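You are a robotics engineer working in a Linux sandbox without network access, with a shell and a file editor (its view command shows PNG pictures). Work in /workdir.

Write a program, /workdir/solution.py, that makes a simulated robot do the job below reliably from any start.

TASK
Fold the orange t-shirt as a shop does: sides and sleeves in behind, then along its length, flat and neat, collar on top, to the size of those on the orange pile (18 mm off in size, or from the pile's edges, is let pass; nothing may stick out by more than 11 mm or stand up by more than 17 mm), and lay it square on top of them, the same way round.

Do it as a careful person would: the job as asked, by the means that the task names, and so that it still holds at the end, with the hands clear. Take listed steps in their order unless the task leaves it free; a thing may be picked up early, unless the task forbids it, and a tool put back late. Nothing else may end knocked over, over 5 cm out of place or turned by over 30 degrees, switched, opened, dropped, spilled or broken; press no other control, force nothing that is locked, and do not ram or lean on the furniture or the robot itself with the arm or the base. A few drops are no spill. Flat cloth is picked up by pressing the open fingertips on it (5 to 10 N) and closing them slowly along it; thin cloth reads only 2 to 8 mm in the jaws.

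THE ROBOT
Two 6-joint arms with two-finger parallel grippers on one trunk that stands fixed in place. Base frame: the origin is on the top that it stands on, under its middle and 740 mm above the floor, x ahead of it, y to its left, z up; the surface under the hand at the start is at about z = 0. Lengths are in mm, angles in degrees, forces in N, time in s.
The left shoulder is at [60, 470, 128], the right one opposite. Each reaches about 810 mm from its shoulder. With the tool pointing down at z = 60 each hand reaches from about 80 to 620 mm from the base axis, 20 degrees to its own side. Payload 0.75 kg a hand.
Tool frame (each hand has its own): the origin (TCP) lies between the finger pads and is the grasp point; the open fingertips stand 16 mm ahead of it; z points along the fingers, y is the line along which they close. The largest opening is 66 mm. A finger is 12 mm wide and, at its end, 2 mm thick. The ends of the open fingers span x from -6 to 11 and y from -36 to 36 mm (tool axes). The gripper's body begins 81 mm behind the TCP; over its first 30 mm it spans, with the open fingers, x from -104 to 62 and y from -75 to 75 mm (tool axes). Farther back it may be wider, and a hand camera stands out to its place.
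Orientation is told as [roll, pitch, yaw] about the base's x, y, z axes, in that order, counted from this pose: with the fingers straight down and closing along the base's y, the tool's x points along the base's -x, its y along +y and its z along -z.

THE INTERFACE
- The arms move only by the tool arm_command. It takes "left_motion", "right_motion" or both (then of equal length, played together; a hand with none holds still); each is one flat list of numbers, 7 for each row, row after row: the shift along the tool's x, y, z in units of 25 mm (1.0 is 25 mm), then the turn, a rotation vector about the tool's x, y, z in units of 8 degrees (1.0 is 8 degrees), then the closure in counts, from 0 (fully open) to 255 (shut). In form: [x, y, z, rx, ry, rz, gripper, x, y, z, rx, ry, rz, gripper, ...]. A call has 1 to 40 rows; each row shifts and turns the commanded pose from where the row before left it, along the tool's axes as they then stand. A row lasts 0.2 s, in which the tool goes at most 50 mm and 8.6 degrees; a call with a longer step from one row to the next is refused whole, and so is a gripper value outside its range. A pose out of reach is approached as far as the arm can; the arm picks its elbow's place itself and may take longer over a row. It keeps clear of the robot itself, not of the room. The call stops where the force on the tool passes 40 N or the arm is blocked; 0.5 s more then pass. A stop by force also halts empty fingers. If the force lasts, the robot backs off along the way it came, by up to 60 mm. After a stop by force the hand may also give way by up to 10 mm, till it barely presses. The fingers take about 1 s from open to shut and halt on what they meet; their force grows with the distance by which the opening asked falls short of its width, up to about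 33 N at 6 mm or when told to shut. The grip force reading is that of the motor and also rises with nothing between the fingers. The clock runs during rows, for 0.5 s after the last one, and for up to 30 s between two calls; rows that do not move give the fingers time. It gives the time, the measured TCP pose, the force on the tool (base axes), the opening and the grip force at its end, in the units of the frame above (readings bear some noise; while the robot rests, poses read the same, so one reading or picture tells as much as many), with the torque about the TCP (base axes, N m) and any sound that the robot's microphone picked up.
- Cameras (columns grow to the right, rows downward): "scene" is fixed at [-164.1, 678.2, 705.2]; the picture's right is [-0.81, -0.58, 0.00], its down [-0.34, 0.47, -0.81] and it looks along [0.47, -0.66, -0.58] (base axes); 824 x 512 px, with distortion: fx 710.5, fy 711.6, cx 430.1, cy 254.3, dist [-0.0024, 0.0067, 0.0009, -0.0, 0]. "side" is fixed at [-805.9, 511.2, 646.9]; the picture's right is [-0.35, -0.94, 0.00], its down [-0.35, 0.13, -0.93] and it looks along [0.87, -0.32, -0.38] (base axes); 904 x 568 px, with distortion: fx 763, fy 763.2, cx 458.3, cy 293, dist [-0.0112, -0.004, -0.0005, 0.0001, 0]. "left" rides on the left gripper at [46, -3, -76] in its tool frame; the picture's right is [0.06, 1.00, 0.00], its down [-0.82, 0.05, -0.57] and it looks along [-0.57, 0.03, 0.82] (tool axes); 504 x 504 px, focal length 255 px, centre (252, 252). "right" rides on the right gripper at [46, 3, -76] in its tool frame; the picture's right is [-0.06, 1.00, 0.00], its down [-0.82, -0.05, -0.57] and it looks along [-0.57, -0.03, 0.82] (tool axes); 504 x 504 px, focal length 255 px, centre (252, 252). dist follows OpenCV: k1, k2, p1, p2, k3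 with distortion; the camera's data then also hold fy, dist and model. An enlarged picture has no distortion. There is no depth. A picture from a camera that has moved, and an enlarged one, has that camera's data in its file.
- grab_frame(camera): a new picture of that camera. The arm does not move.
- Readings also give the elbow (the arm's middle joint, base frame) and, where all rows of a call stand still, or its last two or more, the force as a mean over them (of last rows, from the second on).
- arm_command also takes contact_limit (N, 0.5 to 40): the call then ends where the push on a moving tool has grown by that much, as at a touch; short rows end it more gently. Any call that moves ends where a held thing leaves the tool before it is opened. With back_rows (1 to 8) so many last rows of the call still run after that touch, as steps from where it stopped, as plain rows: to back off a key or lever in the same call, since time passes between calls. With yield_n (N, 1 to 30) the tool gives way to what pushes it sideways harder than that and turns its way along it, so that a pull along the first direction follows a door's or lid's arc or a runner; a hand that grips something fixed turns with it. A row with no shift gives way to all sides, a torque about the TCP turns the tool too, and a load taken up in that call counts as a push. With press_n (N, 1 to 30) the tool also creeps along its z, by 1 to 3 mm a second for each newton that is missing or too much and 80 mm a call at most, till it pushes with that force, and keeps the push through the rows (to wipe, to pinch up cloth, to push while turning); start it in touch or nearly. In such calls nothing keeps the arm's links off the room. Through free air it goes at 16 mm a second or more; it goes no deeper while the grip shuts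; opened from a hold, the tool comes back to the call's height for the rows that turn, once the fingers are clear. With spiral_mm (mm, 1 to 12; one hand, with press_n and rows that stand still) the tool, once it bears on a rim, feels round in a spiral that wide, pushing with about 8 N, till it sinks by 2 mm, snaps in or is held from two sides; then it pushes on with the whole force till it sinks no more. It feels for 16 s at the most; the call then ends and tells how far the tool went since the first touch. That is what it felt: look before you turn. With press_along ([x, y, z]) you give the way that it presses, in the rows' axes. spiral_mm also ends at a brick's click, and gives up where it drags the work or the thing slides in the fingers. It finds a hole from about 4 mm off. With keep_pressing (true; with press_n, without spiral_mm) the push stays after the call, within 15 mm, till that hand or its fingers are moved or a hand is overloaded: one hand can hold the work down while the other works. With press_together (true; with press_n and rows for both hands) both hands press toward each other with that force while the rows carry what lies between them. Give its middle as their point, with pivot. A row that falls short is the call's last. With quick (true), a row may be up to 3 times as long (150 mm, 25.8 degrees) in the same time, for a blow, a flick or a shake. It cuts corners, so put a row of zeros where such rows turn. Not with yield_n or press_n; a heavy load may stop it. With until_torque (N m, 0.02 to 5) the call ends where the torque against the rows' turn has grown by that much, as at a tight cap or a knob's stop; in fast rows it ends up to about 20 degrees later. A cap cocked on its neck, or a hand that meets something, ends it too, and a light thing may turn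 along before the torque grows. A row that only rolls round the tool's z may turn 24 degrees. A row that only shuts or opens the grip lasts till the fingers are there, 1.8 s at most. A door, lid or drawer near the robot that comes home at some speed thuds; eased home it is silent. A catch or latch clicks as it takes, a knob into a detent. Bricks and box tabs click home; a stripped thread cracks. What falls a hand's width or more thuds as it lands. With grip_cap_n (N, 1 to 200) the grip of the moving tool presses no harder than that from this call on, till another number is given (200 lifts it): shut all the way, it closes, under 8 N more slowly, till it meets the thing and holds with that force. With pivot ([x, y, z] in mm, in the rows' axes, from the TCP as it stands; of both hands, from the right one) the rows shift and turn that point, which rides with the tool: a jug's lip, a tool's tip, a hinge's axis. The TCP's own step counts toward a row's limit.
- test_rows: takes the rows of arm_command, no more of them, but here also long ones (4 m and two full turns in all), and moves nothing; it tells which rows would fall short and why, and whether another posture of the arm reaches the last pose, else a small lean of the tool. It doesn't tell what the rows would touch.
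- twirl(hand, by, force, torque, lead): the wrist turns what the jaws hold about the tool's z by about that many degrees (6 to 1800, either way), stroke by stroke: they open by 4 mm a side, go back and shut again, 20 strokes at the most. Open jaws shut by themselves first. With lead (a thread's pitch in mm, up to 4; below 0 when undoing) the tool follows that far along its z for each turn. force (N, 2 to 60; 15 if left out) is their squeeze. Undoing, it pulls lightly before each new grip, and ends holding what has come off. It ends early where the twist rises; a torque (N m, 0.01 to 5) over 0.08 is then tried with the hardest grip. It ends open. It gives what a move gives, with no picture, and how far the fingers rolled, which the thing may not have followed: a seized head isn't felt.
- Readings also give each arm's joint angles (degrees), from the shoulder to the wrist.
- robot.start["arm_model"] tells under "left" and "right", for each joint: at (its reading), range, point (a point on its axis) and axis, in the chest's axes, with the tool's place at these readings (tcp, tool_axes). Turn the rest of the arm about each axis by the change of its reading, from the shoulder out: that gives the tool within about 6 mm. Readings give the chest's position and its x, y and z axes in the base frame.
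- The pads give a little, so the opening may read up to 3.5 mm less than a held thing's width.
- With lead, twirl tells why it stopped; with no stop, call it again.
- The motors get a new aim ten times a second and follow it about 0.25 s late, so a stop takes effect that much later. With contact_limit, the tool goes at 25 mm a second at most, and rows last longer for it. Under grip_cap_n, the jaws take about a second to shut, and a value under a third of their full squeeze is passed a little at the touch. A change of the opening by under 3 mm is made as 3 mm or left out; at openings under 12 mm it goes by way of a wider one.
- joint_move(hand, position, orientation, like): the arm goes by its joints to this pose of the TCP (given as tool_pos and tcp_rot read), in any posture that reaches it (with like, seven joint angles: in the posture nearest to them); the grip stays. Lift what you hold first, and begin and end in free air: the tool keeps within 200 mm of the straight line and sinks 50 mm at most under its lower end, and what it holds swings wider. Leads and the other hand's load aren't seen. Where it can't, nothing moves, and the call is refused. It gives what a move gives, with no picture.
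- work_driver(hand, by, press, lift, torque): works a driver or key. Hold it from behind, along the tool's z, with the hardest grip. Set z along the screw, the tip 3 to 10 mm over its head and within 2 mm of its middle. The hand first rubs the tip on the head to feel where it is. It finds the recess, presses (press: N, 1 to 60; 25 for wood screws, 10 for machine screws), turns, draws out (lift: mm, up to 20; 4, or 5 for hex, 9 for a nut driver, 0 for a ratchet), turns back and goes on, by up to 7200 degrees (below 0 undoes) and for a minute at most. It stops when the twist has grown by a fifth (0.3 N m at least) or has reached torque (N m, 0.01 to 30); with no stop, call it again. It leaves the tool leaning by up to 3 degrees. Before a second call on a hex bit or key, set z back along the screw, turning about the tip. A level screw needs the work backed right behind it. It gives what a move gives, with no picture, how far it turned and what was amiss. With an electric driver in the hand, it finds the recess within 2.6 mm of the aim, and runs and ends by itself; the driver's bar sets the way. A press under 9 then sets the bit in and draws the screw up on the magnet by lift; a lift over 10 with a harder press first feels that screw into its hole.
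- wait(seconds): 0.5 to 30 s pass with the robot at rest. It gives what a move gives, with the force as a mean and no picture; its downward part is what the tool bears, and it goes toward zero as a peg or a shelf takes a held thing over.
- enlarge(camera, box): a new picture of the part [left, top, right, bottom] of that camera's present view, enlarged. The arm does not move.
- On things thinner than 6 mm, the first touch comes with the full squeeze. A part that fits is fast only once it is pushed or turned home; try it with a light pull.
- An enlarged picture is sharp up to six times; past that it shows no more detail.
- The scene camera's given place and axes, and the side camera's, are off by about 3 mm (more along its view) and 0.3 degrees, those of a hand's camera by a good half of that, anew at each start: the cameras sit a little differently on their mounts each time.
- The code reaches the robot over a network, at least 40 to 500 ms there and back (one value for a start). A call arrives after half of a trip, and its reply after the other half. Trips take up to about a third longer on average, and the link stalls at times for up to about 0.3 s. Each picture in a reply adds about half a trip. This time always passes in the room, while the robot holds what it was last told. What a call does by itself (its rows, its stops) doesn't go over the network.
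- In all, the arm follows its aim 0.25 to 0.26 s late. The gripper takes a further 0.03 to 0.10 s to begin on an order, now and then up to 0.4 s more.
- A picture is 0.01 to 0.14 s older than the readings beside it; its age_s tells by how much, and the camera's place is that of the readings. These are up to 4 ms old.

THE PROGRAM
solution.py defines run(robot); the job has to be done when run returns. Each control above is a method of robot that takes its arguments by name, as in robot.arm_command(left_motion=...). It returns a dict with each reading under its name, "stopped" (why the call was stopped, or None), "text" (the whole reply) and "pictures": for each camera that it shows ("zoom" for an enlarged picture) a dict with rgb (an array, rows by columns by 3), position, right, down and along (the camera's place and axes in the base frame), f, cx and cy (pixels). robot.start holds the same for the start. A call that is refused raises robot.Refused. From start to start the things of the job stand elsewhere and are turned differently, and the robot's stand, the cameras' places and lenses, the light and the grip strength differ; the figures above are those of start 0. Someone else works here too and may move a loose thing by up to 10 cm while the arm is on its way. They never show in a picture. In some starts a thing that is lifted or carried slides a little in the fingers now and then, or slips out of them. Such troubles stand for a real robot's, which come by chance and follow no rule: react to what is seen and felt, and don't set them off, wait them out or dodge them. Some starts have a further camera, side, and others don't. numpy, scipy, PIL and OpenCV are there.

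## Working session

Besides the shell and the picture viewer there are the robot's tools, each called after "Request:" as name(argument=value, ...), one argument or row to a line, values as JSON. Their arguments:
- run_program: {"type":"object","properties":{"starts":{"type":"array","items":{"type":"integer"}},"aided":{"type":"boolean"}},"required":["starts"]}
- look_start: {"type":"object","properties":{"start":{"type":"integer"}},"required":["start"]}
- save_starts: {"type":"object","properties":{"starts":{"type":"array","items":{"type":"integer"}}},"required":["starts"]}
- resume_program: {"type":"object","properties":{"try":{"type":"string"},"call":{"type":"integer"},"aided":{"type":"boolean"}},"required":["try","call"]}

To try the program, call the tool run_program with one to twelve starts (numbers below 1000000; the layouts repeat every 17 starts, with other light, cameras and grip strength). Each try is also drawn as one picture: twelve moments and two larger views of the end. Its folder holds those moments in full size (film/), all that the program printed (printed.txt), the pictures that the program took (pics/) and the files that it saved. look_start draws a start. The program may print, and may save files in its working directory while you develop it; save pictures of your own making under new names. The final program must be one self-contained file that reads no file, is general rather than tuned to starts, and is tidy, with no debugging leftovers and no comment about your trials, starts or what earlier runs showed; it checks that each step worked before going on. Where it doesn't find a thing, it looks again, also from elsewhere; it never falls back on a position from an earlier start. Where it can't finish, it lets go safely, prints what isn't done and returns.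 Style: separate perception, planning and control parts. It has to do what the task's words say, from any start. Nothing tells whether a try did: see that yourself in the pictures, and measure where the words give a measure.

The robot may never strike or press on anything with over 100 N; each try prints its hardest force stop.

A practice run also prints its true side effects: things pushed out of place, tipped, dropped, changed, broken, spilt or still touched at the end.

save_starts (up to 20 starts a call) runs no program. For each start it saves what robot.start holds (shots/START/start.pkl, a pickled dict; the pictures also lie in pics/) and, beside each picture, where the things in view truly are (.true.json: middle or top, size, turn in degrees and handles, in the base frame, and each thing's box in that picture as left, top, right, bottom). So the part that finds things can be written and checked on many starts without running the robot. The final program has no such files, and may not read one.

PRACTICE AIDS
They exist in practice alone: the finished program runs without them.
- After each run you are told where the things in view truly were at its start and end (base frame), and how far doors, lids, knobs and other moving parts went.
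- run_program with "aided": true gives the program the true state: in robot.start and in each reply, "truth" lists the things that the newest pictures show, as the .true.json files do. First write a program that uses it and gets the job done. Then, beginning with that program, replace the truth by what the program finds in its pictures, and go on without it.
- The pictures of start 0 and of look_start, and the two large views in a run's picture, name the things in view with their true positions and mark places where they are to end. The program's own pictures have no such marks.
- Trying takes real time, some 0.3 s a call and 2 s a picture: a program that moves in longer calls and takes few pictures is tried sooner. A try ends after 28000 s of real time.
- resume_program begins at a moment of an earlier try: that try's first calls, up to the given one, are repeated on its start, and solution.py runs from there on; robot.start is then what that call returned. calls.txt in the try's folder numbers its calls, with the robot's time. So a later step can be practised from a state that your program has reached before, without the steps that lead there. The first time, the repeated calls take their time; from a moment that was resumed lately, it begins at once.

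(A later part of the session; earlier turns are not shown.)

```bash
cd /workdir; cat src/35_pile.py src/40_shirt.py
```

```text
# =============================================================================
# Perception: the print and the pile
# =============================================================================

PACKET_LENGTH, PACKET_WIDTH = PILE_SIZE = np.array([244.0, 215.0])      # a folded shirt, as on the pile
PILE_HEIGHT, LOADED_HEIGHT = 42.0, 62.0      # of the pile without and with the new shirt
DISC_RADIUS = 47.0                           # the print: a pale disc with a dark eye ...
TEXT_BELOW_DISC, TEXT_SIZE = 80.0, (26.0, 150.0)   # ... and a line of text on the side away from the collar


def find_disc(rgb, grid):
    """Where a top-down picture shows the printed disc most clearly: its middle and a score up to 1."""
    orange, value = is_orange(rgb), rgb.max(-1).astype(np.float32)
    if not orange.any():
        return None, 0.0
    pale = ~orange & (value > 0.8 * np.median(value[orange]))
    reach = int((DISC_RADIUS + 18) / grid.step)
    radius = norm(np.stack(np.mgrid[-reach:reach + 1, -reach:reach + 1], -1)) * grid.step

    def share(mask, inner, outer):
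        ring = ((radius >= inner) & (radius < outer)).astype(np.float32)
        return cv2.filter2D(mask.astype(np.float32), -1, ring / ring.sum(), borderType=cv2.BORDER_CONSTANT)

    score = (share(pale, 20, DISC_RADIUS) * share(orange, DISC_RADIUS, DISC_RADIUS + 16)
             * (0.3 + 0.7 * share(~pale, 0, 12)))
    best = np.unravel_index(score.argmax(), grid.shape)
    return grid.to_table(best[::-1]), float(score[best])


def print_direction(rgb, grid, disc):
    """The unit vector from the text to the disc, which points at the collar, and how clear the text is."""
    orange = is_orange(rgb)
    pale = (~orange & (rgb.max(-1) > 0.8 * np.median(rgb.max(-1)[orange]))).astype(np.float32)
    angles = np.arange(0.0, 360.0, 1.0)
    ahead = heading(angles)[:, None, None]

    def band(mask, first, last):
        down = np.arange(first, last + 1, 3.0)[:, None, None]
        across = np.linspace(-0.5, 0.5, 40)[:, None] * TEXT_SIZE[1]
        return grid.sample(mask, disc - down * ahead + across * left_of(ahead)).mean((1, 2))

    near, far = TEXT_BELOW_DISC - TEXT_SIZE[0] / 2, TEXT_BELOW_DISC + TEXT_SIZE[0] / 2
    score = band(pale, near, far) * band(orange, near - 14, near - 2) * (0.5 + 0.5 * band(orange, far + 2, far + 8))
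    score = ndimage.gaussian_filter1d(score, 2.0, mode="wrap")
    return heading(angles[score.argmax()]), float(score.max())


@dataclass
class Print(Box):
    """The print on a shirt that lies face up: the middle of its disc, the way to the collar, and its height."""
    height: float = 0.0


def sharpest(views, point, count=5):
    """The views that show most detail at this point, the best first."""
    def detail(view):
        sight = point - view.position
        return view.shows(point) * view.focal[0] * sight[2] ** 2 / norm(sight) ** 3

    return sorted(views, key=detail, reverse=True)[:count]


def find_print(views, near, height):
    """The print near a place and at about this height, from the rays of all views that show it; None if none does."""
    grid = Grid(near - 190.0, near + 190.0, 1.5)
    sightings = []
    for view in views:
        disc, score = find_disc(view.top_down(view.rgb, grid, height), grid)
        if score > 0.55:
            sight = at_height(disc, height) - view.position
            sightings.append((view, unit(sight), view.focal[0] * sight[2] ** 2 / norm(sight) ** 3))
    if not sightings:
        return None
    seen, rays, weights = (list(part) for part in zip(*sightings))
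    rays, weights, origins = np.array(rays), np.array(weights) ** 2, np.array([view.position for view in seen])
    across_ray = np.eye(3) - rays[:, :, None] * rays[:, None]
    trust, prior = weights / weights.max(), np.diag([0.0, 0.0, 0.01])
    for _ in range(6):
        middle = np.linalg.solve(np.einsum("n,nij->ij", trust, across_ray) + prior,
                                 np.einsum("n,nij,nj->i", trust, across_ray, origins) + prior[2] * height)
        miss = norm(np.einsum("nij,nj->ni", across_ray, middle - origins))
        trust = weights / weights.max() / (1 + (miss / 3.0) ** 2)
    grid = Grid(middle[:2] - 135.0, middle[:2] + 135.0, 1.5)
    directions = [print_direction(seen[k].top_down(seen[k].rgb, grid, middle[2]), grid, middle[:2]) for k in np.argsort(-trust)[:5]]
    ahead = unit(sum(direction * score ** 2 for direction, score in directions))
    return Print(middle[:2], ahead, 2 * DISC_RADIUS, 2 * DISC_RADIUS, middle[2])


def measure_pile(views, mark):
    """The outline of the folded shirt that bears this print; None if its edges aren't seen."""
    views = sharpest(views, at_height(mark.centre, mark.height), 7)
    slants = np.array([edge_lines(view, mark)[1:, 1] for view in views])
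    if np.isnan(slants).all():
        return None
    frame = replace(mark, ahead=heading(bearing(mark.ahead) + 0.6 * np.nanmedian(slants)))
    reaches = np.fmin.reduce([edge_lines(view, frame)[:, 0] for view in views]).reshape(2, 2)
    offsets = (reaches - PILE_SIZE[:, None] / 2) * [1, -1]
    if np.isnan(offsets).all(1).any():
        return None
    return Box(frame.point(*np.nanmean(offsets, 1)), frame.ahead, *reaches.sum(1))


def edge_lines(view, mark):
    """The cloth's edges ahead of, behind, left and right of a print: how far out, and how slanted."""
    grid = Grid(mark.centre - 200.0, mark.centre + 200.0, 1.0)
    rgb = view.top_down(view.rgb, grid, mark.height - 10.0)
    usable = view.top_down(usable_pixels(view, None) * np.uint8(255), grid, mark.height - 10.0) > 250
    orange = is_orange(rgb)
    bare = ~orange & (rgb.max(-1) > 42) & usable
    out, aside = np.arange(175.0, 80.0, -1.0), np.linspace(-75.0, 75.0, 31)
    lines = np.full((4, 2), np.nan)
    for line, way in zip(lines, (mark.ahead, -mark.ahead, left_of(mark.ahead), -left_of(mark.ahead))):
        spots = mark.centre + out[:, None, None] * way + aside[:, None] * left_of(way)
        edge = (grid.sample(orange, spots) > 0.5).argmax(0)
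        clear = (edge > 5) & (grid.sample(bare, spots)[edge - 5, np.arange(len(aside))] > 0.5)
        if clear.sum() > 15:
            line[:] = np.percentile(out[edge[clear]], 90), -np.degrees(np.polyfit(aside[clear], out[edge[clear]], 1)[0])
    return lines


def cloth_in_view(views):
    """The places that any cloth covers, and the middles of the two clearest printed discs on it."""
    grid = Grid((-250.0, -750.0), (900.0, 750.0), 3.0)
    top = TopView(views, grid, 30.0)
    cloth, discs = grid.morph(top.cloth, cv2.MORPH_OPEN, 12), []
    rgb = top.rgb * grid.morph(cloth, cv2.MORPH_DILATE, 20)[..., None]
    for _ in range(2):
        disc, score = find_disc(rgb, grid)
        if score > 0.2:
            discs.append(disc)
            rgb[norm(grid.points() - disc) < 110.0] = 0
    return grid.points()[cloth], discs


def find_pile(views):
    """The printed patch of cloth that has the size and the height of the pile, and its print; None if there is none."""
    best = 45.0, None
    for disc in cloth_in_view(views)[1]:
        mark = find_print(views, disc, PILE_HEIGHT)
        outline = mark and measure_pile(views, mark)
        if outline:
            misfit = np.nan_to_num(np.abs([outline.length, outline.width] - PILE_SIZE), nan=12.0).sum() + abs(mark.height - PILE_HEIGHT)
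            if misfit < best[0]:
                best = misfit, (replace(outline, length=PACKET_LENGTH, width=PACKET_WIDTH), mark)
    return best[1]


def overhangs(views, pile):
    """How far cloth stands out over the pile's front, rear, left and right edges, at many places along each."""
    outward = np.array([pile.ahead, -pile.ahead, left_of(pile.ahead), -left_of(pile.ahead)])
    halves = np.repeat(PILE_SIZE / 2, 2)
    aside = np.linspace(-1.0, 1.0, 21) * (halves[::-1, None] - 6.0)
    places = pile.centre + (halves[:, None] * outward)[:, None] + aside[..., None] * left_of(outward)[:, None]
    out = np.arange(-25.0, 70.0)
    points = at_height(places[:, :, None] + out[:, None] * outward[:, None, None], PILE_HEIGHT + 6.0)
    covered, free = np.zeros((2,) + points.shape[:-1], int)
    for view in views:
        usable, cloth = usable_pixels(view, None), ndimage.binary_fill_holes(is_orange(view.rgb))
        column, row = np.moveaxis(view.project(points), -1, 0)
        for votes, pixels in ((covered, cloth), (free, ~cloth & ~is_dark(view.rgb))):
            votes += ndimage.map_coordinates((usable & pixels).astype(np.float32), [row, column], order=1) > 0.5
    solid = ndimage.binary_opening((free == 0) & (covered >= len(views) / 2), np.ones((1, 1, 5), bool))
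    return np.where(solid, out + 1.0, out[0]).max(-1)


# =============================================================================
# Perception: the shirt's shape
# =============================================================================

# One half of the flat shirt, as (along, across) from its middle; `along` runs towards the collar.
HEM_CORNER, ARMPIT, CUFF = np.array([-242.0, 168.0]), np.array([34.0, 168.0]), np.array([24.0, 207.0])
SLEEVE_TIP, SHOULDER_END, NECK_POINT = np.array([116.0, 265.0]), np.array([194.0, 149.0]), np.array([242.0, 56.0])
HALF_PATTERN = np.array([HEM_CORNER, ARMPIT, CUFF, SLEEVE_TIP, SHOULDER_END, NECK_POINT, (231.0, 32.0), (227.0, 10.0)])
DISC_ALONG = 115.0
SHIRT_LENGTH = NECK_POINT[0] - HEM_CORNER[0]


def both_halves(half):
    """A closed, anticlockwise polygon from its left half, given from the hem up."""
    return np.vstack([half * [1, -1], half[::-1]])


def mirrored(point, side):
    return np.asarray(point) * [1, side]


class Outline:
    """Evenly spaced points round an anticlockwise polygon, with their outward normals."""
    STEP = 4.0

    def __init__(self, polygon):
        ring = np.vstack([polygon, polygon[:1]])
        self.points = resample(ring, max(int(norm(np.diff(ring, axis=0)).sum() / self.STEP), 12))[:-1]
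        self.normals = -left_of(unit(np.roll(self.points, -2, 0) - np.roll(self.points, 2, 0)))

    @classmethod
    def of(cls, top, mask=None):
        """The outline of the cloth in a top view; `real` tells where its edge was seen."""
        mask = top.mask if mask is None else mask
        contour = max(cv2.findContours(mask.astype(np.uint8), cv2.RETR_EXTERNAL, cv2.CHAIN_APPROX_NONE)[0], key=len)
        polygon = ndimage.gaussian_filter1d(top.grid.to_table(contour[:, 0]), 1.0, axis=0, mode="wrap")
        outline = cls(polygon if cv2.contourArea(polygon.astype(np.float32), True) > 0 else polygon[::-1])
        outline.points += outline.normals * top.grid.step / 2
        outline.real = top.grid.sample(top.seen, outline.points + 7 * outline.normals) > 0.5
        return outline

    def sharpness(self, reach=24.0):
        """By how many degrees the outline turns round each point, and the direction in which that corner points."""
        steps = int(reach / self.STEP)
        before = unit(self.points - np.roll(self.points, steps, 0))
        after = unit(np.roll(self.points, -steps, 0) - self.points)
        return wrap(bearing(after) - bearing(before)), -left_of(unit(before + after))


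PATTERN_POLYGON = both_halves(HALF_PATTERN)
PATTERN = Outline(PATTERN_POLYGON)
_along, _across = PATTERN.points.T
PARTS = {"whole": np.ones(len(_along), bool), "collar": (_along > SHOULDER_END[0]) & (np.abs(_across) < 130)}
for _side in (1, -1):
    PARTS["half", _side] = _side * _across > -NECK_POINT[1] - 5
    PARTS["shoulder", _side] = PARTS["half", _side] & (_along > CUFF[0] - 1)


class PatternMatcher:
    """Lays the pattern of the flat shirt, or a part of it, on an outline."""

    def __init__(self, top):
        self.outline = Outline.of(top)
        self.points, self.normals = self.outline.points[self.outline.real], self.outline.normals[self.outline.real]
        self.tree = cKDTree(np.hstack([self.points, 22.0 * self.normals]))

    def nearest(self, frame, part):
        """For the pattern's points: their places, the outline's like points, and how far off these are."""
        places, normals = frame.point(*PATTERN.points[part].T), PATTERN.normals[part] @ frame.axes()
        distance, index = self.tree.query(np.hstack([places, 22.0 * normals]))
        return places, index, distance

    def support(self, frame, part, tolerance=9.0):
        """The share of a part of the pattern that the outline follows."""
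        return np.mean(self.nearest(frame, PARTS[part])[2] < tolerance)

    def refine(self, frame, part):
        for scale in (14, 10, 8, 6, 5, 5):
            places, index, distance = self.nearest(frame, PARTS[part])
            weight = 1 / (1 + (distance / scale) ** 2)
            normals, lever = self.normals[index], left_of(places - frame.centre) / 200.0
            slopes = np.column_stack([normals, np.sum(normals * lever, 1)]) * weight[:, None]
            misses = np.sum((self.points[index] - places) * normals, 1) * weight
            step = np.linalg.solve(slopes.T @ slopes + 0.05 * np.eye(3), slopes.T @ misses)
            frame = shirt_frame(frame.centre + step[:2], bearing(frame.ahead) + np.degrees(step[2] / 200.0))
        return frame

    def guesses(self, part, count=10):
        """Places of the pattern that many pairs of like edges vote for."""
        model, facing = PATTERN.points[PARTS[part]][::2], bearing(PATTERN.normals[PARTS[part]][::2])
        middle = model.mean(0)
        grid = Grid(self.points.min(0) - 300, self.points.max(0) + 300, 8.0)
        peaks = []
        for angle in np.arange(0.0, 360.0, 4.0):
            axes = shirt_frame(np.zeros(2), angle).axes()
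            seen, known = np.nonzero(np.abs(wrap(bearing(self.normals)[:, None] - facing - angle)) < 14)
            column, row = np.round(grid.to_pixels(self.points[seen] - (model[known] - middle) @ axes)).astype(int).T
            keep = (np.minimum(row, column) >= 0) & (row < grid.shape[0]) & (column < grid.shape[1])
            votes = np.bincount(row[keep] * grid.shape[1] + column[keep], minlength=np.prod(grid.shape))
            votes = cv2.GaussianBlur(votes.reshape(grid.shape).astype(np.float32), (0, 0), 0.9)
            best = np.unravel_index(votes.argmax(), grid.shape)
            peaks.append((votes[best], shirt_frame(grid.to_table(best[::-1]) - middle @ axes, angle)))
        chosen = []
        for _, frame in sorted(peaks, key=lambda peak: -peak[0]):
            if all(frame.ahead @ other.ahead < 0.985 for other in chosen):
                chosen.append(frame)
        return chosen[:count]

    def fit(self, part):
        """The place of the shirt that suits a part of its pattern best."""
        frames = [self.refine(frame, part) for frame in self.guesses(part)]
        return max(frames, key=lambda frame: self.support(frame, part) + 0.5 * self.support(frame, "whole"))

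    def sleeve_tip(self, frame, side):
        """The end of a sleeve on the outline, whether it lies flat or crumpled; None if it is missing."""
        offsets = frame.local(self.points) * [1, side] - SLEEVE_TIP
        near = (norm(offsets) < 125.0) & (offsets[:, 0] > -75.0)
        if not near.any():
            return None
        return self.points[near][(offsets[near] @ [0.1, 1.0] - 0.2 * norm(offsets[near])).argmax()]


def shirt_frame(centre, angle):
    return Box(centre, heading(angle), SHIRT_LENGTH, 2 * HEM_CORNER[1])


def fingers_fit(top, wanted, closing, opening, reach=45.0):
    """The place nearest to the wanted one where both open fingertips come down on the cloth."""
    depth = ndimage.distance_transform_edt(top.mask) * top.grid.step - top.grid.step / 2
    offsets = np.mgrid[-reach:reach + 1:1.5, -reach:reach + 1:1.5].reshape(2, -1).T
    along = heading(closing)
    ends = np.array([way * opening / 2 * along + aside * left_of(along) for way in (1, -1) for aside in (-5.0, 5.0)])
    inside = top.grid.sample(depth, wanted + offsets[:, None] + ends).min(1)
    return at_height(wanted + offsets[(norm(offsets) + 12.0 * np.maximum(2.5 - inside, 0)).argmin()], 0.0)


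def find_collar(matcher):
    """The shirt's frame as its collar or a shoulder shows it, and whether the collar lies flat; None in a heap."""
    needs = {"collar": (8.0, 0.85), ("shoulder", 1): (10.0, 0.78), ("shoulder", -1): (10.0, 0.78)}
    best = 0.0, None, False
    for anchor in PARTS:
        frame = matcher.fit(anchor)
        own = {part: matcher.refine(frame, part) for part in needs}
        flat = [part for part, (tolerance, share) in needs.items() if matcher.support(own[part], part, tolerance) > share]
        if flat:
            frame = own[flat[0]]
            score = matcher.support(frame, "whole", 16.0) + 0.1 * len(flat)
            if score > best[0] and np.mean(depth_inside(frame.corners(110.0), matcher.points) > 0) > 0.97:
                best = score, frame, "collar" in flat
    return best[1:]


def find_hems(outline):
    """Frames for the straight edges between two corners that could be the hem, the likeliest first."""
    points, count = outline.points, len(outline.points)
    sharp = outline.sharpness(32.0)[0]
    corners = np.nonzero((sharp > 42.0) & (sharp == ndimage.maximum_filter1d(sharp, 13, mode="wrap")))[0]
    found = []
    for first, last in itertools.permutations(corners, 2):
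        width = norm(points[last] - points[first])
        if 190.0 < width < 356.0:
            ahead = left_of(unit(points[last] - points[first]))
            frame = Box((points[first] + points[last]) / 2 - HEM_CORNER[0] * ahead, ahead, SHIRT_LENGTH, width)
            between = (first + np.arange((last - first) % count)) % count
            edge = np.abs(frame.local(points[between])[:, 0] - HEM_CORNER[0])
            sides = np.array([points[(first - 28) % count] - points[first], points[(last + 28) % count] - points[last]])
            slant = np.abs(wrap(bearing(sides) - bearing(ahead))).max()
            misfit = edge.mean() + slant / 3 + abs(width - 2 * HEM_CORNER[1]) / 6
            depth = frame.local(points)[:, 0].max() - HEM_CORNER[0]
            if edge.max() < 28.0 and misfit < 46.0 and depth > 270.0 + 2.0 * misfit and outline.real[between].mean() > 0.7:
                found.append((misfit, frame))
    return [frame for _, frame in sorted(found, key=lambda option: option[0])]


def face_up(top, frame, presumed):
    """Whether the print shows where it would on a shirt that lies so with its front up; as presumed if none shows."""
    value = top.rgb.max(-1)
    at_a_fold = top.grid.morph(top.mask, cv2.MORPH_CLOSE, 56) & (value > 1.05 * np.median(value[top.mask]))
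    offset = frame.local(top.grid.points()) - [DISC_ALONG, 0.0]
    on_disc = norm(offset) < DISC_RADIUS + 25
    on_text = (np.abs(offset + [TEXT_BELOW_DISC, 0.0]) < np.array(TEXT_SIZE) / 2 + 14).all(-1)
    printed = ~top.orange & (top.grid.morph(top.mask, cv2.MORPH_ERODE, 5) | (at_a_fold & on_disc))
    whole, in_place, text = (np.sum(printed & part) * top.grid.step ** 2 for part in (True, on_disc | on_text, on_text))
    if whole < 200:
        return presumed
    return bool(text > 300 and in_place > 0.7 * whole and np.ptp(offset[printed & on_text][:, 1]) > 2 * DISC_RADIUS + 14)


def print_offset(top, frame):
    """How far the printed disc is from where it belongs in a frame, in the frame's axes; None if it isn't seen whole."""
    near = norm(top.grid.points() - frame.point(DISC_ALONG, 0.0)) < 130.0
    disc, score = find_disc(top.rgb * near[..., None], top.grid)
    return frame.local(disc) - [DISC_ALONG, 0.0] if score > 0.5 else None


BODY = both_halves(np.array([(-195.0, 138.0), (165.0, 138.0), (222.0, 62.0), (205.0, 30.0)]))


def find_flat(top, hem):
    """The frame of a shirt whose whole body lies spread, face up, from this hem on; None if it doesn't."""
    offset = print_offset(top, hem)
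    if offset is None or abs(offset[0]) > 25.0 or abs(offset[1]) > 45.0 or hem.width < 300.0:
        return None
    disc = hem.point(DISC_ALONG + offset[0], offset[1])
    ahead = unit(disc - hem.point(HEM_CORNER[0], 0.0))
    frame = shirt_frame(disc - DISC_ALONG * ahead, bearing(ahead))
    bare = top.grid.fill(frame.point(*BODY.T)) & top.seen & ~top.mask
    beyond = top.mask & ~top.grid.morph(top.grid.fill(frame.point(*PATTERN_POLYGON.T)), cv2.MORPH_DILATE, 36)
    trace("flat", offset, bare.sum() * 4, beyond.sum() * 4)
    return frame if (bare | beyond).sum() * top.grid.step ** 2 < 500 else None


class Sighting:
    """What a top view shows of the unfolded shirt: frames for its collar end and its hem, where these are found."""

    def __init__(self, top, presumed_up=False):
        self.top, self.matcher = top, PatternMatcher(top)
        self.collar, collar_flat = find_collar(self.matcher)
        hems = [hem for hem in find_hems(self.matcher.outline)
                if self.collar is None or (np.abs(hem.offset_from(self.collar)) < [90.0, 35.0]).all()]
        self.hem = hems[0] if hems else None
        self.flat = self.hem and find_flat(top, self.hem)
        self.face_up = any(face_up(top, frame, presumed_up and not collar_flat) for frame in (self.flat, self.hem, self.collar) if frame)
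```

```bash
cd /workdir; cat src/45_folded.py src/50_armplan.py src/52_routes.py
```

```text
# =============================================================================
# Perception: the shirt while it is being folded
# =============================================================================

# With both sides folded in, the strip is so wide at its waist. It narrows towards the collar,
# since the shoulders open out a little while they hang free in the last fold.
STRIP_WIDTH, TAPER = 201.0, 0.01


def half_width(along):
    return STRIP_WIDTH / 2 - TAPER * along


def straight_edge(top, frame, side):
    """The line that the outline follows along one side of a frame: offset, slope, and how far it strays; None if unseen."""
    if not top.shows_cloth():
        return None
    outline = Outline.of(top)
    along, across = (frame.local(outline.points) * [1, side]).T
    on_edge = outline.real & (side * outline.normals @ left_of(frame.ahead) > 0.7) & (along > -215) & (along < 190) & (across > 30)
    if on_edge.sum() < 50:
        return None
    along, across, weight = along[on_edge], across[on_edge], np.ones(on_edge.sum())
    for _ in range(5):
        slope, offset = np.polyfit(along, across, 1, w=weight)
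        misses = across - offset - slope * along
        weight = 1 / np.sqrt(1 + (misses / 3.0) ** 2)
    return offset, slope, np.percentile(np.abs(misses), 97)


def cloth_ends(top, frame, across):
    """How far along a frame the cloth begins and ends, at this distance from its middle line."""
    along = np.arange(-320.0, 321.0)
    covered = top.grid.sample(top.mask, frame.point(along[:, None], across + np.linspace(-10.0, 10.0, 5))).mean(1) > 0.5
    return along[covered][[0, -1]] if covered.any() else np.zeros(2)


def centred(top, strip):
    """The strip, slid along till it ends at the cloth's neck points, with the length that the cloth has."""
    hem, neck = np.mean([cloth_ends(top, strip, side * NECK_POINT[1]) for side in (1, -1)], 0) + [0.0, 3.0]
    return replace(strip, centre=strip.point(neck - NECK_POINT[0], 0.0), length=neck - hem)


def is_regular(top, strip, strays, leniency):
    """Whether a strip with such uneven creases is straight enough, has its full length and has the print in its middle."""
    disc = print_offset(top, strip)
    trace("regular", strip.length, strip.width, strays, disc)
    return disc is not None and (np.abs([*disc, strays, strip.length - SHIRT_LENGTH]) < leniency * np.array([13.0, 14.0, 10.0, 16.0])).all()


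def measure_half_folded(top, expected, side, leniency):
    """The strip that begins at the crease of a shirt with one side folded in; None if that fold is amiss."""
    crease = straight_edge(top, expected, side)
    if crease is None:
        return None
    offset, slope, strays = crease
    angle = bearing(expected.ahead) + side * np.degrees(np.arctan(slope + TAPER))
    strip = centred(top, Box(expected.point(0.0, side * (offset - STRIP_WIDTH / 2)), heading(angle), SHIRT_LENGTH, STRIP_WIDTH))
    hem, shoulder = cloth_ends(top, strip, -side * STRIP_WIDTH / 2)
    trace("half", offset, np.degrees(slope), hem, shoulder)
    return strip if is_regular(top, strip, strays, 1.25 * leniency) and shoulder - hem > 395.0 else None


def measure_strip(top, expected, leniency):
    """The strip that is left with both sides folded in; None if it isn't straight, even and of the right size."""
    edges = [straight_edge(top, expected, side) for side in (1, -1)]
    if None in edges:
        return None
    (left, left_slope, left_strays), (right, right_slope, right_strays) = edges
    angle = bearing(expected.ahead) + np.degrees(np.arctan((left_slope - right_slope) / 2))
    strip = centred(top, Box(expected.point(0.0, (left - right) / 2), heading(angle), SHIRT_LENGTH, left + right))
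    ends = np.array([HEM_CORNER[0], SHOULDER_END[0]])
    misfit = strip.width + (left_slope + right_slope) * ends - 2 * half_width(ends)
    trace("strip", strip.width + (left_slope + right_slope) * ends, misfit)
    sized = np.abs(misfit + 3.0).max() < 17.0 * leniency and abs(misfit.mean() - 2.0) < 11.0 * leniency
    return strip if is_regular(top, strip, max(left_strays, right_strays), leniency) and sized else None


def packet_fault(views, mark, pile):
    """What is amiss with the folded shirt that bears this print and should lie on the pile; None if nothing is."""
    if mark is None or mark.height < PILE_HEIGHT + 8.0:
        return "the shirt doesn't lie face up on the pile"
    if (np.abs(pile.local(mark.centre) - [DISC_ALONG - PACKET_LENGTH / 2, 0.0]) > 20.0).any() or mark.ahead @ pile.ahead < 0.85:
        return "the shirt doesn't lie square on the pile"
    if mark.height > LOADED_HEIGHT + 20.0:
        return "the shirt doesn't lie flat"
    over = overhangs(views, pile)
    trace("over", over[:, ::2].astype(int).tolist())
    if ndimage.minimum_filter1d(over, 2).max() > V['over_tol']:
        return "the shirt sticks out over the pile"
    return None

# =============================================================================
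# Planning: arm motions
# =============================================================================

# Spheres (x, y, z, radius) that cover a hand, in its tool frame.
HAND_SPHERES = np.array([(0, 0, -50, 32), (0, 50, -98, 30), (0, -50, -98, 30), (-74, 0, -112, 33),
                         (32, 0, -100, 30), (0, 0, -145, 45), (0, 0, -200, 45)], float)
ARM_RADII = np.r_[HAND_SPHERES[:, 3], [60.0] * 4]
# Spheres that cover the camera post between the arms and the arms' feet.
STAND_SPHERES = np.array([(0, 0, 10, 52), (0, 0, 70, 45)] + [(-0.2 * (z - 70), 0, z, 30) for z in range(120, 760, 40)]
                         + [(60, side * 470, z, radius) for side in (1, -1) for z, radius in ((-30, 115), (80, 75), (160, 55))],
                         float)
AWKWARD, IMPOSSIBLE = 200.0, 1e4             # the costs of a path near the arms' limits, and of one beyond them
TILT_STEP = 7.5
TILTS = TILT_STEP * np.stack(np.mgrid[-18:19, -18:19], -1)


def hand_spheres(tcp, axes):
    return tcp[..., None, :] + HAND_SPHERES[:, :3] @ np.swapaxes(axes, -1, -2)


def sphere_gap(centres, radii, other_centres, other_radii):
    gaps = norm(centres[..., :, None, :] - other_centres[..., None, :, :]) - radii[:, None] - other_radii
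    return gaps.min((-1, -2))


def clearance(tcp, axes, pile=None):
    """The gap between a hand's body and the table, the robot's stand or the pile."""
    centres, radii = hand_spheres(tcp, axes), HAND_SPHERES[:, 3]
    gap = np.minimum(sphere_gap(centres, radii, STAND_SPHERES[:, :3], STAND_SPHERES[:, 3]), (centres[..., 2] - radii)[..., 1:].min(-1))
    if pile is not None:
        beside, above = np.maximum(-depth_inside(pile.corners(), centres), 0.0), np.maximum(centres[..., 2] - PILE_HEIGHT, 0.0)
        gap = np.minimum(gap, (np.hypot(beside, above) - radii).min(-1) + 4.0)
    return gap


def arm_spheres(hand, tcp, axes):
    """The middles of the spheres that cover a hand and its forearm."""
    elbow, wrist = arm_points(hand, inverse(hand, tcp, axes))[:2]
    forearm = wrist[..., None, :] + np.array([[0.2], [0.45], [0.7], [0.95]]) * (elbow - wrist)[..., None, :]
    return np.concatenate([hand_spheres(tcp, axes), forearm], -2)


def arms_gap(first, second):
    return sphere_gap(first, ARM_RADII, second, ARM_RADII)


def leaned(tilt, spin):
    """Tool axes: turned by `spin` about the vertical, then the fingers swung towards the `tilt` vector."""
    tilt = np.asarray(tilt, float)
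    swing = from_rotvec(at_height(-left_of(tilt), 0.0).reshape(-1, 3)).reshape(tilt.shape[:-1] + (3, 3))
    return swing @ turn(2, spin) @ TOOL_DOWN


def tilt_and_spin(axes):
    pointing = axes[:, 2]
    tilt = unit(pointing[:2]) * np.degrees(np.arccos(np.clip(-pointing[2], -1, 1)))
    return tilt, bearing(-(TOOL_DOWN @ leaned(tilt, 0.0).T @ axes)[:2, 0])


@dataclass
class Path:
    """Tool poses, close enough together to be joined by straight steps."""
    tcp: np.ndarray
    axes: np.ndarray

    def __add__(self, other):
        return Path(np.concatenate([self.tcp, other.tcp]), np.concatenate([self.axes, other.axes]))

    def at(self, index):
        """The poses at fractional indices."""
        low = np.clip(np.floor(index).astype(int), 0, len(self.tcp) - 2)
        part = (index - low)[:, None]
        twist = to_rotvec(np.swapaxes(self.axes[low], 1, 2) @ self.axes[low + 1])
        return Path(self.tcp[low] * (1 - part) + self.tcp[low + 1] * part, self.axes[low] @ from_rotvec(twist * part))

    def stretched(self, count):
        return self.at(np.linspace(0, len(self.tcp) - 1, count))

    def effort(self, speed, turning):
        """The rows that each step takes at these limits."""
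        twist = to_rotvec(np.swapaxes(self.axes[:-1], 1, 2) @ self.axes[1:])
        return np.maximum(norm(np.diff(self.tcp, axis=0)) / speed, norm(twist) / turning)


def straight_path(*poses):
    return Path(np.array([pose[0] for pose in poses]), np.array([pose[1] for pose in poses]))


def wrist_reach(joints):
    """How far the wrist is out from the shoulder's upright axis."""
    return (UPPER_ARM * np.sin(np.radians(joints[..., 1] + ARM_KINK))
            + FOREARM * np.sin(np.radians(joints[..., 1] + joints[..., 2])))


def free_path(hand, start, goal, floor=70.0):
    """A move through the air by the joints, raised where it would dip or graze the stand."""
    share = np.linspace(0.0, 1.0, 31)[:, None]
    first, last = inverse(hand, *start), inverse(hand, *goal)
    lowest = min(floor, start[0][2], goal[0][2]) - 2.0
    wanted = min(15.0, clearance(*start) - 1, clearance(*goal) - 1)
    best = None
    for draw_in in (0.0, 10.0, 20.0, 30.0, 45.0):
        joints = first + (last - first) * share + np.sin(np.pi * share) * [0, -draw_in, 0.4 * draw_in, 0, 0, 0]
        path = Path(*forward(hand, joints))
        slack = min(path.tcp[:, 2].min() - lowest, clearance(path.tcp, path.axes).min() - wanted,
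                    wrist_reach(joints).min() - 60.0)
        if best is None or slack > best[0]:
            best = slack, path
        if slack >= 0:
            break
    return best[1]


def carry_path(hand, tips, spins, first_tilt, pile, wish=np.zeros(2), partner=None):
    """Tool poses that put the fingertips along `tips`, leaning no more than reach and room demand.

    Returns the path and its cost, which is above IMPOSSIBLE where some pose can't be had.
    """
    count = len(tips)
    spins = np.broadcast_to(spins, (count,))
    axes = leaned(TILTS, 0.0) @ (TOOL_DOWN @ turn(2, spins) @ TOOL_DOWN)[:, None, None]
    tcp = tips[:, None, None] - TIP * axes[..., 2]
    slack = joint_slack(inverse(hand, tcp, axes))
    wish = np.broadcast_to(wish, (count, 2))
    cost = (norm(TILTS - wish[:, None, None]) / 45.0) ** 2 + 0.02 * np.maximum(10 - slack, 0) ** 2 + IMPOSSIBLE * (slack < 0)
    able = slack >= 0
    gap = np.zeros(slack.shape)
    gap[able] = clearance(tcp[able], axes[able], pile)
    if partner is not None:
        others = arm_spheres(OTHER[hand], partner.tcp, partner.axes)[np.nonzero(able)[0]]
        gap[able] = np.minimum(gap[able], arms_gap(arm_spheres(hand, tcp[able], axes[able]), others) - 2)
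    cost += 0.02 * np.maximum(18 - gap, 0) ** 2 + IMPOSSIBLE * (gap < 0)
    cost[0] = 100.0 * norm(TILTS - first_tilt) ** 2
    cost[0] -= cost[0].min()
    near = np.mgrid[-2:3, -2:3]
    penalty = 0.12 * (near ** 2).sum(0) ** 1.5
    for k in range(1, count):
        cost[k] += ndimage.grey_erosion(cost[k - 1], structure=-penalty, mode="constant", cval=1e9)
    cell = np.array(np.unravel_index(cost[-1].argmin(), TILTS.shape[:2]))
    total, chosen = cost[-1].min(), [TILTS[tuple(cell)]]
    for k in range(count - 2, -1, -1):
        around = np.pad(cost[k], 2, constant_values=1e9)[cell[0]:cell[0] + 5, cell[1]:cell[1] + 5] + penalty
        cell = cell + np.unravel_index(around.argmin(), (5, 5)) - 2
        chosen.append(TILTS[tuple(cell)])
    tilts = ndimage.gaussian_filter1d(np.array(chosen[::-1]), 1.0, axis=0, mode="nearest")
    tilts[0] = first_tilt
    axes = leaned(tilts, spins)
    tcp = tips - TIP * axes[..., 2]
    flips = np.abs(np.diff(inverse(hand, tcp, axes), axis=0)).max() > 100.0
    return Path(tcp, axes), total + IMPOSSIBLE * flips


def pinch_cost(hand, point, spin, lean, pile=None):
    """The cost of pinching so. Both fingertips must touch, so the hand can only lean across the line of closing."""
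    axes = leaned(heading(spin) * lean[..., None], spin)
    tcp = point - TIP * axes[..., 2]
    joints = inverse(hand, tcp, axes)
    slack = np.minimum(joint_slack(joints), joint_slack(inverse(hand, tcp + 50 * UP, axes)))
    gap = np.zeros(slack.shape)
    gap[slack > 0] = clearance(tcp[slack > 0], np.broadcast_to(axes, tcp.shape + (3,))[slack > 0], pile)
    cost = ((lean / 25.0) ** 2 + (joints[..., 5] / 120.0) ** 2
            + 0.02 * np.maximum(10 - slack, 0) ** 2 + 0.01 * np.maximum(18 - gap, 0) ** 2)
    return np.where(gap < 4, np.inf, cost)


@dataclass
class Pinch:
    """A place to pinch, and the bearing along which the fingers should close, give or take `leeway`."""
    point: np.ndarray
    closing: float
    leeway: float = 60.0

    def options(self, hand, pile, most=40):
        """Ways to set both fingertips down there, as arrays of costs, tilts and spins: one set for each way round the hand."""
        off, lean = (part.ravel() for part in np.meshgrid(
            np.linspace(-self.leeway, self.leeway, 2 * int(np.ceil(self.leeway / 7.5)) + 1), np.arange(-60.0, 61.0, TILT_STEP / 2)))
        if self.point[2] < PILE_HEIGHT and depth_inside(pile.corners(), self.point) > -28.0:
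            return []
        sets = []
        for flip in (0.0, 180.0):
            spin = wrap(self.closing - 90.0 + off + flip)
            cost = pinch_cost(hand, self.point, spin, lean, pile) + (off / min(self.leeway, 30.0)) ** 2
            best = np.argsort(cost)[:min(np.isfinite(cost).sum(), most)]
            if len(best):
                sets.append((cost[best], heading(spin[best]) * lean[best, None], spin[best]))
        return sorted(sets, key=lambda option: option[0][0])

    def cost(self, hand, pile):
        return min([costs[0] for costs, _, _ in self.options(hand, pile)], default=np.inf)


def pinch_pairs(pinches, pile):
    """Postures in which both hands make their pinches clear of each other, as (cost, tilt and spin by hand), the best first."""
    pairs = []
    for sets in itertools.product(*(pinches[hand].options(hand, pile, 80) for hand in HANDS)):
        spheres = []
        for hand, (_, tilts, spins) in zip(HANDS, sets):
            axes = leaned(tilts, spins)
            spheres.append(arm_spheres(hand, pinches[hand].point - TIP * axes[..., 2], axes))
        gap = arms_gap(spheres[0][:, None], spheres[1])
        cost = sets[0][0][:, None] + sets[1][0] + 0.02 * np.maximum(26.0 - gap, 0) ** 2 + IMPOSSIBLE * (gap < 7.0)
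        best = np.unravel_index(cost.argmin(), cost.shape)
        pairs.append((cost.min(), {hand: (tilts[k], spins[k]) for hand, (_, tilts, spins), k in zip(HANDS, sets, best)}))
    return sorted(pairs, key=lambda option: option[0])


def plan_carry(routes, postures, turns, pile):
    """Paths for one or both hands along their fingertip routes, and the cost of them.

    `postures` gives each hand's first tilt and spin; `turns` is how far the cloth has turned at each point.
    Hands that are close together point their fingers at each other, which keeps their bodies apart.
    """
    best = None, np.inf
    for order in itertools.permutations(routes):
        paths, total, partner = {}, 0.0, None
        for hand in order:
            (tilt, spin), found = postures[hand], (None, np.inf)
            across = (routes.get(OTHER[hand], routes[hand]) - routes[hand])[:, :2]
            inward = unit(across) * np.maximum(210.0 - norm(across), 0)[:, None] / 4.5
            for share in (1.0, 0.5, 0.0):
                twist = (1 - share) * np.abs(turns).max()
                if share == 1.0 or (twist > 0 and found[1] > AWKWARD):
                    path, effort = carry_path(hand, routes[hand], spin + share * turns, tilt, pile, inward, partner)
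                    found = min(found, (path, twist + effort), key=lambda option: option[1])
            partner = paths[hand] = found[0]
            total += found[1]
        if total < best[1]:
            best = paths, total
        if best[1] < AWKWARD / 2:
            break
    return best


def plan_pinch_and_carry(pinches, routes, turns, pile):
    """The same from two pinches that are still to be made."""
    best = None, np.inf
    for cost, postures in pinch_pairs(pinches, pile):
        if cost < min(best[1], AWKWARD) and best[1] > AWKWARD / 5:
            paths, effort = plan_carry(routes, postures, turns, pile)
            best = min(best, (paths, cost + effort), key=lambda option: option[1])
    return best


class Lookouts:
    """A stock of arm postures from which a hand's camera looks down on the table."""

    def __init__(self, calibration):
        self.stock = {}
        random = np.random.default_rng(0)
        for hand in HANDS:
            joints = random.uniform([-72, -28, 26, -60, 25, -160], [72, 55, 140, 60, 118, 160], (120000, 6))
            _, wrist, tcp, axes = arm_points(hand, joints)
            keep = ((tcp[:, 0] > 120) & (tcp[:, 0] < 520) & (tcp[:, 2] > 170) & (axes[:, 2, 2] < -0.4)
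                    & (SIDE[hand] * tcp[:, 1] > 120) & (SIDE[hand] * tcp[:, 1] < 460) & (SIDE[hand] * wrist[:, 1] > 120)
                    & (wrist_reach(joints) > 140))
            joints, tcp, axes = joints[keep][:7000], tcp[keep][:7000], axes[keep][:7000]
            keep = clearance(tcp, axes) > 40
            self.stock[hand] = (joints[keep],) + calibration.camera_on_tool(hand, tcp[keep], axes[keep])

    def quality(self, hand, points):
        """How well each posture sees each point: 0 is not at all, 1 is from straight above."""
        _, position, axes = self.stock[hand]
        sight = points - position[:, None]
        local = sight @ axes
        pixels = np.clip(local[..., :2] / np.maximum(local[..., 2:], 1.0) * 255.0 + 252.0, 0, 503).astype(int)
        window = cv2.erode(HAND_WINDOW, np.ones((13, 13), np.uint8))
        distance = norm(sight)
        return window[pixels[..., 1], pixels[..., 0]] * (0.5 - 0.5 * sight[..., 2] / distance) * (1 - distance / 5000)

    def choose(self, hand, points, seen, now, avoid=()):
        """The posture that adds most to what is `seen` of the points, and what is seen with it."""
        joints, quality = self.stock[hand][0], self.quality(hand, points)
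        gain = np.maximum(quality, seen).mean(1) + 0.15 * quality.mean(1) - 1.5e-4 * np.abs(joints - now).max(1)
        for other in avoid:
            gain -= 0.3 * np.exp(-(norm((joints - other) * [1.5, 1.5, 1, 1.5, 1, 0.5]) / 50.0) ** 2)
        best = gain.argmax()
        return joints[best], np.maximum(quality[best], seen)


# =============================================================================
# Planning: where to hold the shirt, and the fingertips' routes
# =============================================================================

SIDE_ALLOWANCE = 7.0                         # a fold comes to lie so far outside the pinches that made it
WAIST_ALLOWANCE = 30.0                       # the same for the thick fold across the strip
TAUT = 4.0                                   # each hand draws so much outward to keep the cloth between them straight


@dataclass(frozen=True)
class Touch:
    """How the fingers pinch cloth up and let it go."""
    opening: float = 33.0
    force: float = 10.0
    rows: int = 4                            # the time that they take to shut
    height: float = 12.0                     # at which they let go ...
    release: float = 36.0                    # ... by opening so far ...
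    stroke: float = 0.0                      # ... and drawing on by so much, which smooths the edge


@dataclass(frozen=True, eq=False)
class Hold:
    """Two places in the pattern by which the shirt is taken up, and how it is laid down from them."""
    grips: np.ndarray
    way: np.ndarray                          # the direction in which the hands draw it out
    depth: float                             # how far it hangs down
    closing: float                           # the fingers close along this bearing in the pattern ...
    leeway: float                            # ... give or take so much
    touch: Touch = Touch()
    run_up: float = 60.0                     # how far its lower end is drawn along the table
    speed: float = 45.0


def pair(along, across):
    return np.array([(along, across), (along, -across)])


def on_crease(along, side):
    return np.array([along, side * (half_width(along) - SIDE_ALLOWANCE)])


BY_SLEEVES = Hold(pair(111.0, 236.0), np.array([1.0, 0.0]), 353.0, 0.0, 75.0)
BY_HEM = Hold(pair(-221.0, 153.0), np.array([-1.0, 0.0]), 463.0, 0.0, 30.0, Touch(height=7.0, release=20.0, stroke=35.0))
BY_SIDE = {side: Hold(np.array([on_crease(203.0, side), on_crease(-230.0, side)]), np.array([0.0, side]), SLEEVE_TIP[1] + 100.0,
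                      90.0, 15.0, Touch(height=14.0, release=30.0), 45.0, 40.0) for side in (1, -1)}
BY_WAIST = Hold(pair(3.0, STRIP_WIDTH / 2 - 46.0), np.array([-1.0, 0.0]), 247.0, 0.0, 15.0,
                Touch(opening=66.0, force=12.0, rows=7, height=22.0, release=30.0), 40.0, 36.0)
FLAP_DEPTH = SLEEVE_TIP[1] - 100.0


@dataclass
class Grasp:
    """Where a hold's grips lie on the table, and the bearing along which the fingers close there."""
    hold: Hold
    points: np.ndarray
    closing: float
    face_up: bool                            # how the shirt should lie after it is laid by this grasp

    def pinches(self, hand):
        """The pinches for both hands, when `hand` takes the first grip."""
        return {who: Pinch(point, self.closing, self.hold.leeway) for who, point in zip((hand, OTHER[hand]), self.points)}

    def tips(self, hand):
        return dict(zip((hand, OTHER[hand]), self.points))

    def turned_over(self):
        return replace(self, points=self.points[::-1], face_up=not self.face_up)


def grasp_at(top, hold, frame, places, face_up=True):
    closing = bearing(frame.ahead) + hold.closing
    return Grasp(hold, np.array([fingers_fit(top, place, closing, hold.touch.opening) for place in places]), closing, face_up)


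def tip_pinch(top, place, pointing):
    closing = bearing(pointing) + 90.0
    return Pinch(fingers_fit(top, place - 14.0 * pointing, closing, Touch.opening), closing, 90.0)


def corner_pinches(top):
    """Pinches at the corners of a heap, each with a score for how well its corner stands out."""
    outline = Outline.of(top)
    sharp, pointing = outline.sharpness()
    score = 0.5 * sharp + norm(outline.points - outline.points.mean(0)) - 1000 * ~outline.real
    return [(score[k], tip_pinch(top, outline.points[k], pointing[k]))
            for k in np.nonzero(score == ndimage.maximum_filter1d(score, 15, mode="wrap"))[0]]


def tail_pinch(top, held):
    """The pinch at the end of the cloth that is farthest from where it is held."""
    outline = Outline.of(top)
    sharp, pointing = outline.sharpness()
    k = (norm(outline.points - held[:2]) + 0.15 * sharp - 1000 * ~outline.real).argmax()
    return tip_pinch(top, outline.points[k], pointing[k])


def spreading_grasps(seen):
    """The grasps that bring the shirt nearer to lying flat with its front up, each with a cost for the steps left after it.

    The shirt is turned over by its sleeves where that can be, since turning it by the hem leaves the hem folded back.
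    """
    grasps = []
    if seen.hem:
        along, across = BY_HEM.grips[0]
        places = seen.hem.point(*pair(along, across + seen.hem.width / 2 - HEM_CORNER[1]).T)
        hem = grasp_at(seen.top, BY_HEM, seen.hem, places, seen.face_up)
        grasps += [(0.0, hem)] if seen.face_up else [(60.0, hem), (85.0, hem.turned_over())]
    tips = [seen.matcher.sleeve_tip(seen.collar, side) for side in (1, -1)] if seen.collar else [None]
    if all(tip is not None for tip in tips):
        inward = (BY_SLEEVES.grips - pair(*SLEEVE_TIP)) @ seen.collar.axes()
        sleeves = grasp_at(seen.top, BY_SLEEVES, seen.collar, tips + inward, seen.face_up)
        grasps += [(35.0 if grasp.face_up else 80.0, grasp) for grasp in (sleeves, sleeves.turned_over())]
    return grasps


def side_grasp(top, strip, side):
    """The grasp along the crease that is still to be made on this side of a strip."""
    hem, shoulder = (cloth_ends(top, strip, on_crease(along, side)[1])[end] for end, along in enumerate((HEM_CORNER[0], SHOULDER_END[0])))
    return grasp_at(top, BY_SIDE[side], strip, [strip.point(*on_crease(along, side)) for along in (shoulder - 17.0, hem + 12.0)])


def waist_grasp(top, strip):
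    return grasp_at(top, BY_WAIST, strip, strip.point(*(BY_WAIST.grips + pair(0.0, (strip.width - STRIP_WIDTH) / 2)).T))


def laying_routes(tips, ends, way, depth, run_up, floor=0.0, peel=None, lift=14, descent=10):
    """Routes that lift the cloth till it hangs free, then draw it along `way` while they lower it to `ends`.

    With `peel` the hands first rise to the full height while they go along that vector.
    Returns the routes, and how far the line between the hands has turned at each of their points.
    """
    hands, way = list(tips), at_height(way, 0.0)
    first, last = np.array([tips[hand] for hand in hands]), np.array([ends[hand] for hand in hands])
    start, end = first.mean(0), last.mean(0)
    first_arm, last_arm = first[0] - start, last[0] - end
    top = at_height(end - way * (depth + run_up), floor + depth + 30.0)
    share = np.linspace(0.0, 1.0, lift + 1)
    if peel is None:
        rising = start + (top - start) * np.column_stack([share, share, np.sin(share * np.pi / 2)])
        turning = ease(share * 1.15)
    else:
        peeled = at_height(start[:2] + peel, depth)
        rising = np.vstack([np.linspace(start, peeled, lift // 2 + 1),
                            peeled + (top - peeled) * np.column_stack([share, share, ease(2.5 * share)])[2::2]])
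        turning = np.r_[np.zeros(lift // 2 + 1), ease(share[2::2])]
    middle = np.vstack([rising, np.linspace(top, end, descent + 1)[1:]])
    facing = SIDE[hands[0]] * 90.0
    turn_by = (wrap(bearing(last_arm) - facing) - wrap(bearing(first_arm) - facing)) * (len(hands) - 1)
    turns = np.r_[turning, np.ones(descent)] * turn_by
    settled = ease(np.arange(len(middle)) / 5.0)
    length = norm(first_arm[:2]) + settled * (norm(last_arm[:2]) - norm(first_arm[:2]))
    arms = at_height(heading(bearing(first_arm) + turns) * length[:, None], first_arm[2] + settled * (last_arm[2] - first_arm[2]))
    return {hand: middle + sign * arms for hand, sign in zip(hands, (1, -1))}, turns


def tucking_routes(tips, way, height, count=8):
    """Routes that lift a crease till the flap beyond it hangs free, and lay it back with the flap underneath."""
    middle, routes = np.mean(list(tips.values()), 0), {}
    for hand, tip in tips.items():
        taut = tip + TAUT * unit(tip - middle)
        top = taut + at_height(-way * FLAP_DEPTH, FLAP_DEPTH)
        routes[hand] = np.vstack([np.linspace(tip, top, count + 1), np.linspace(top, at_height(taut, height), count + 1)[1:]])
    return routes
```

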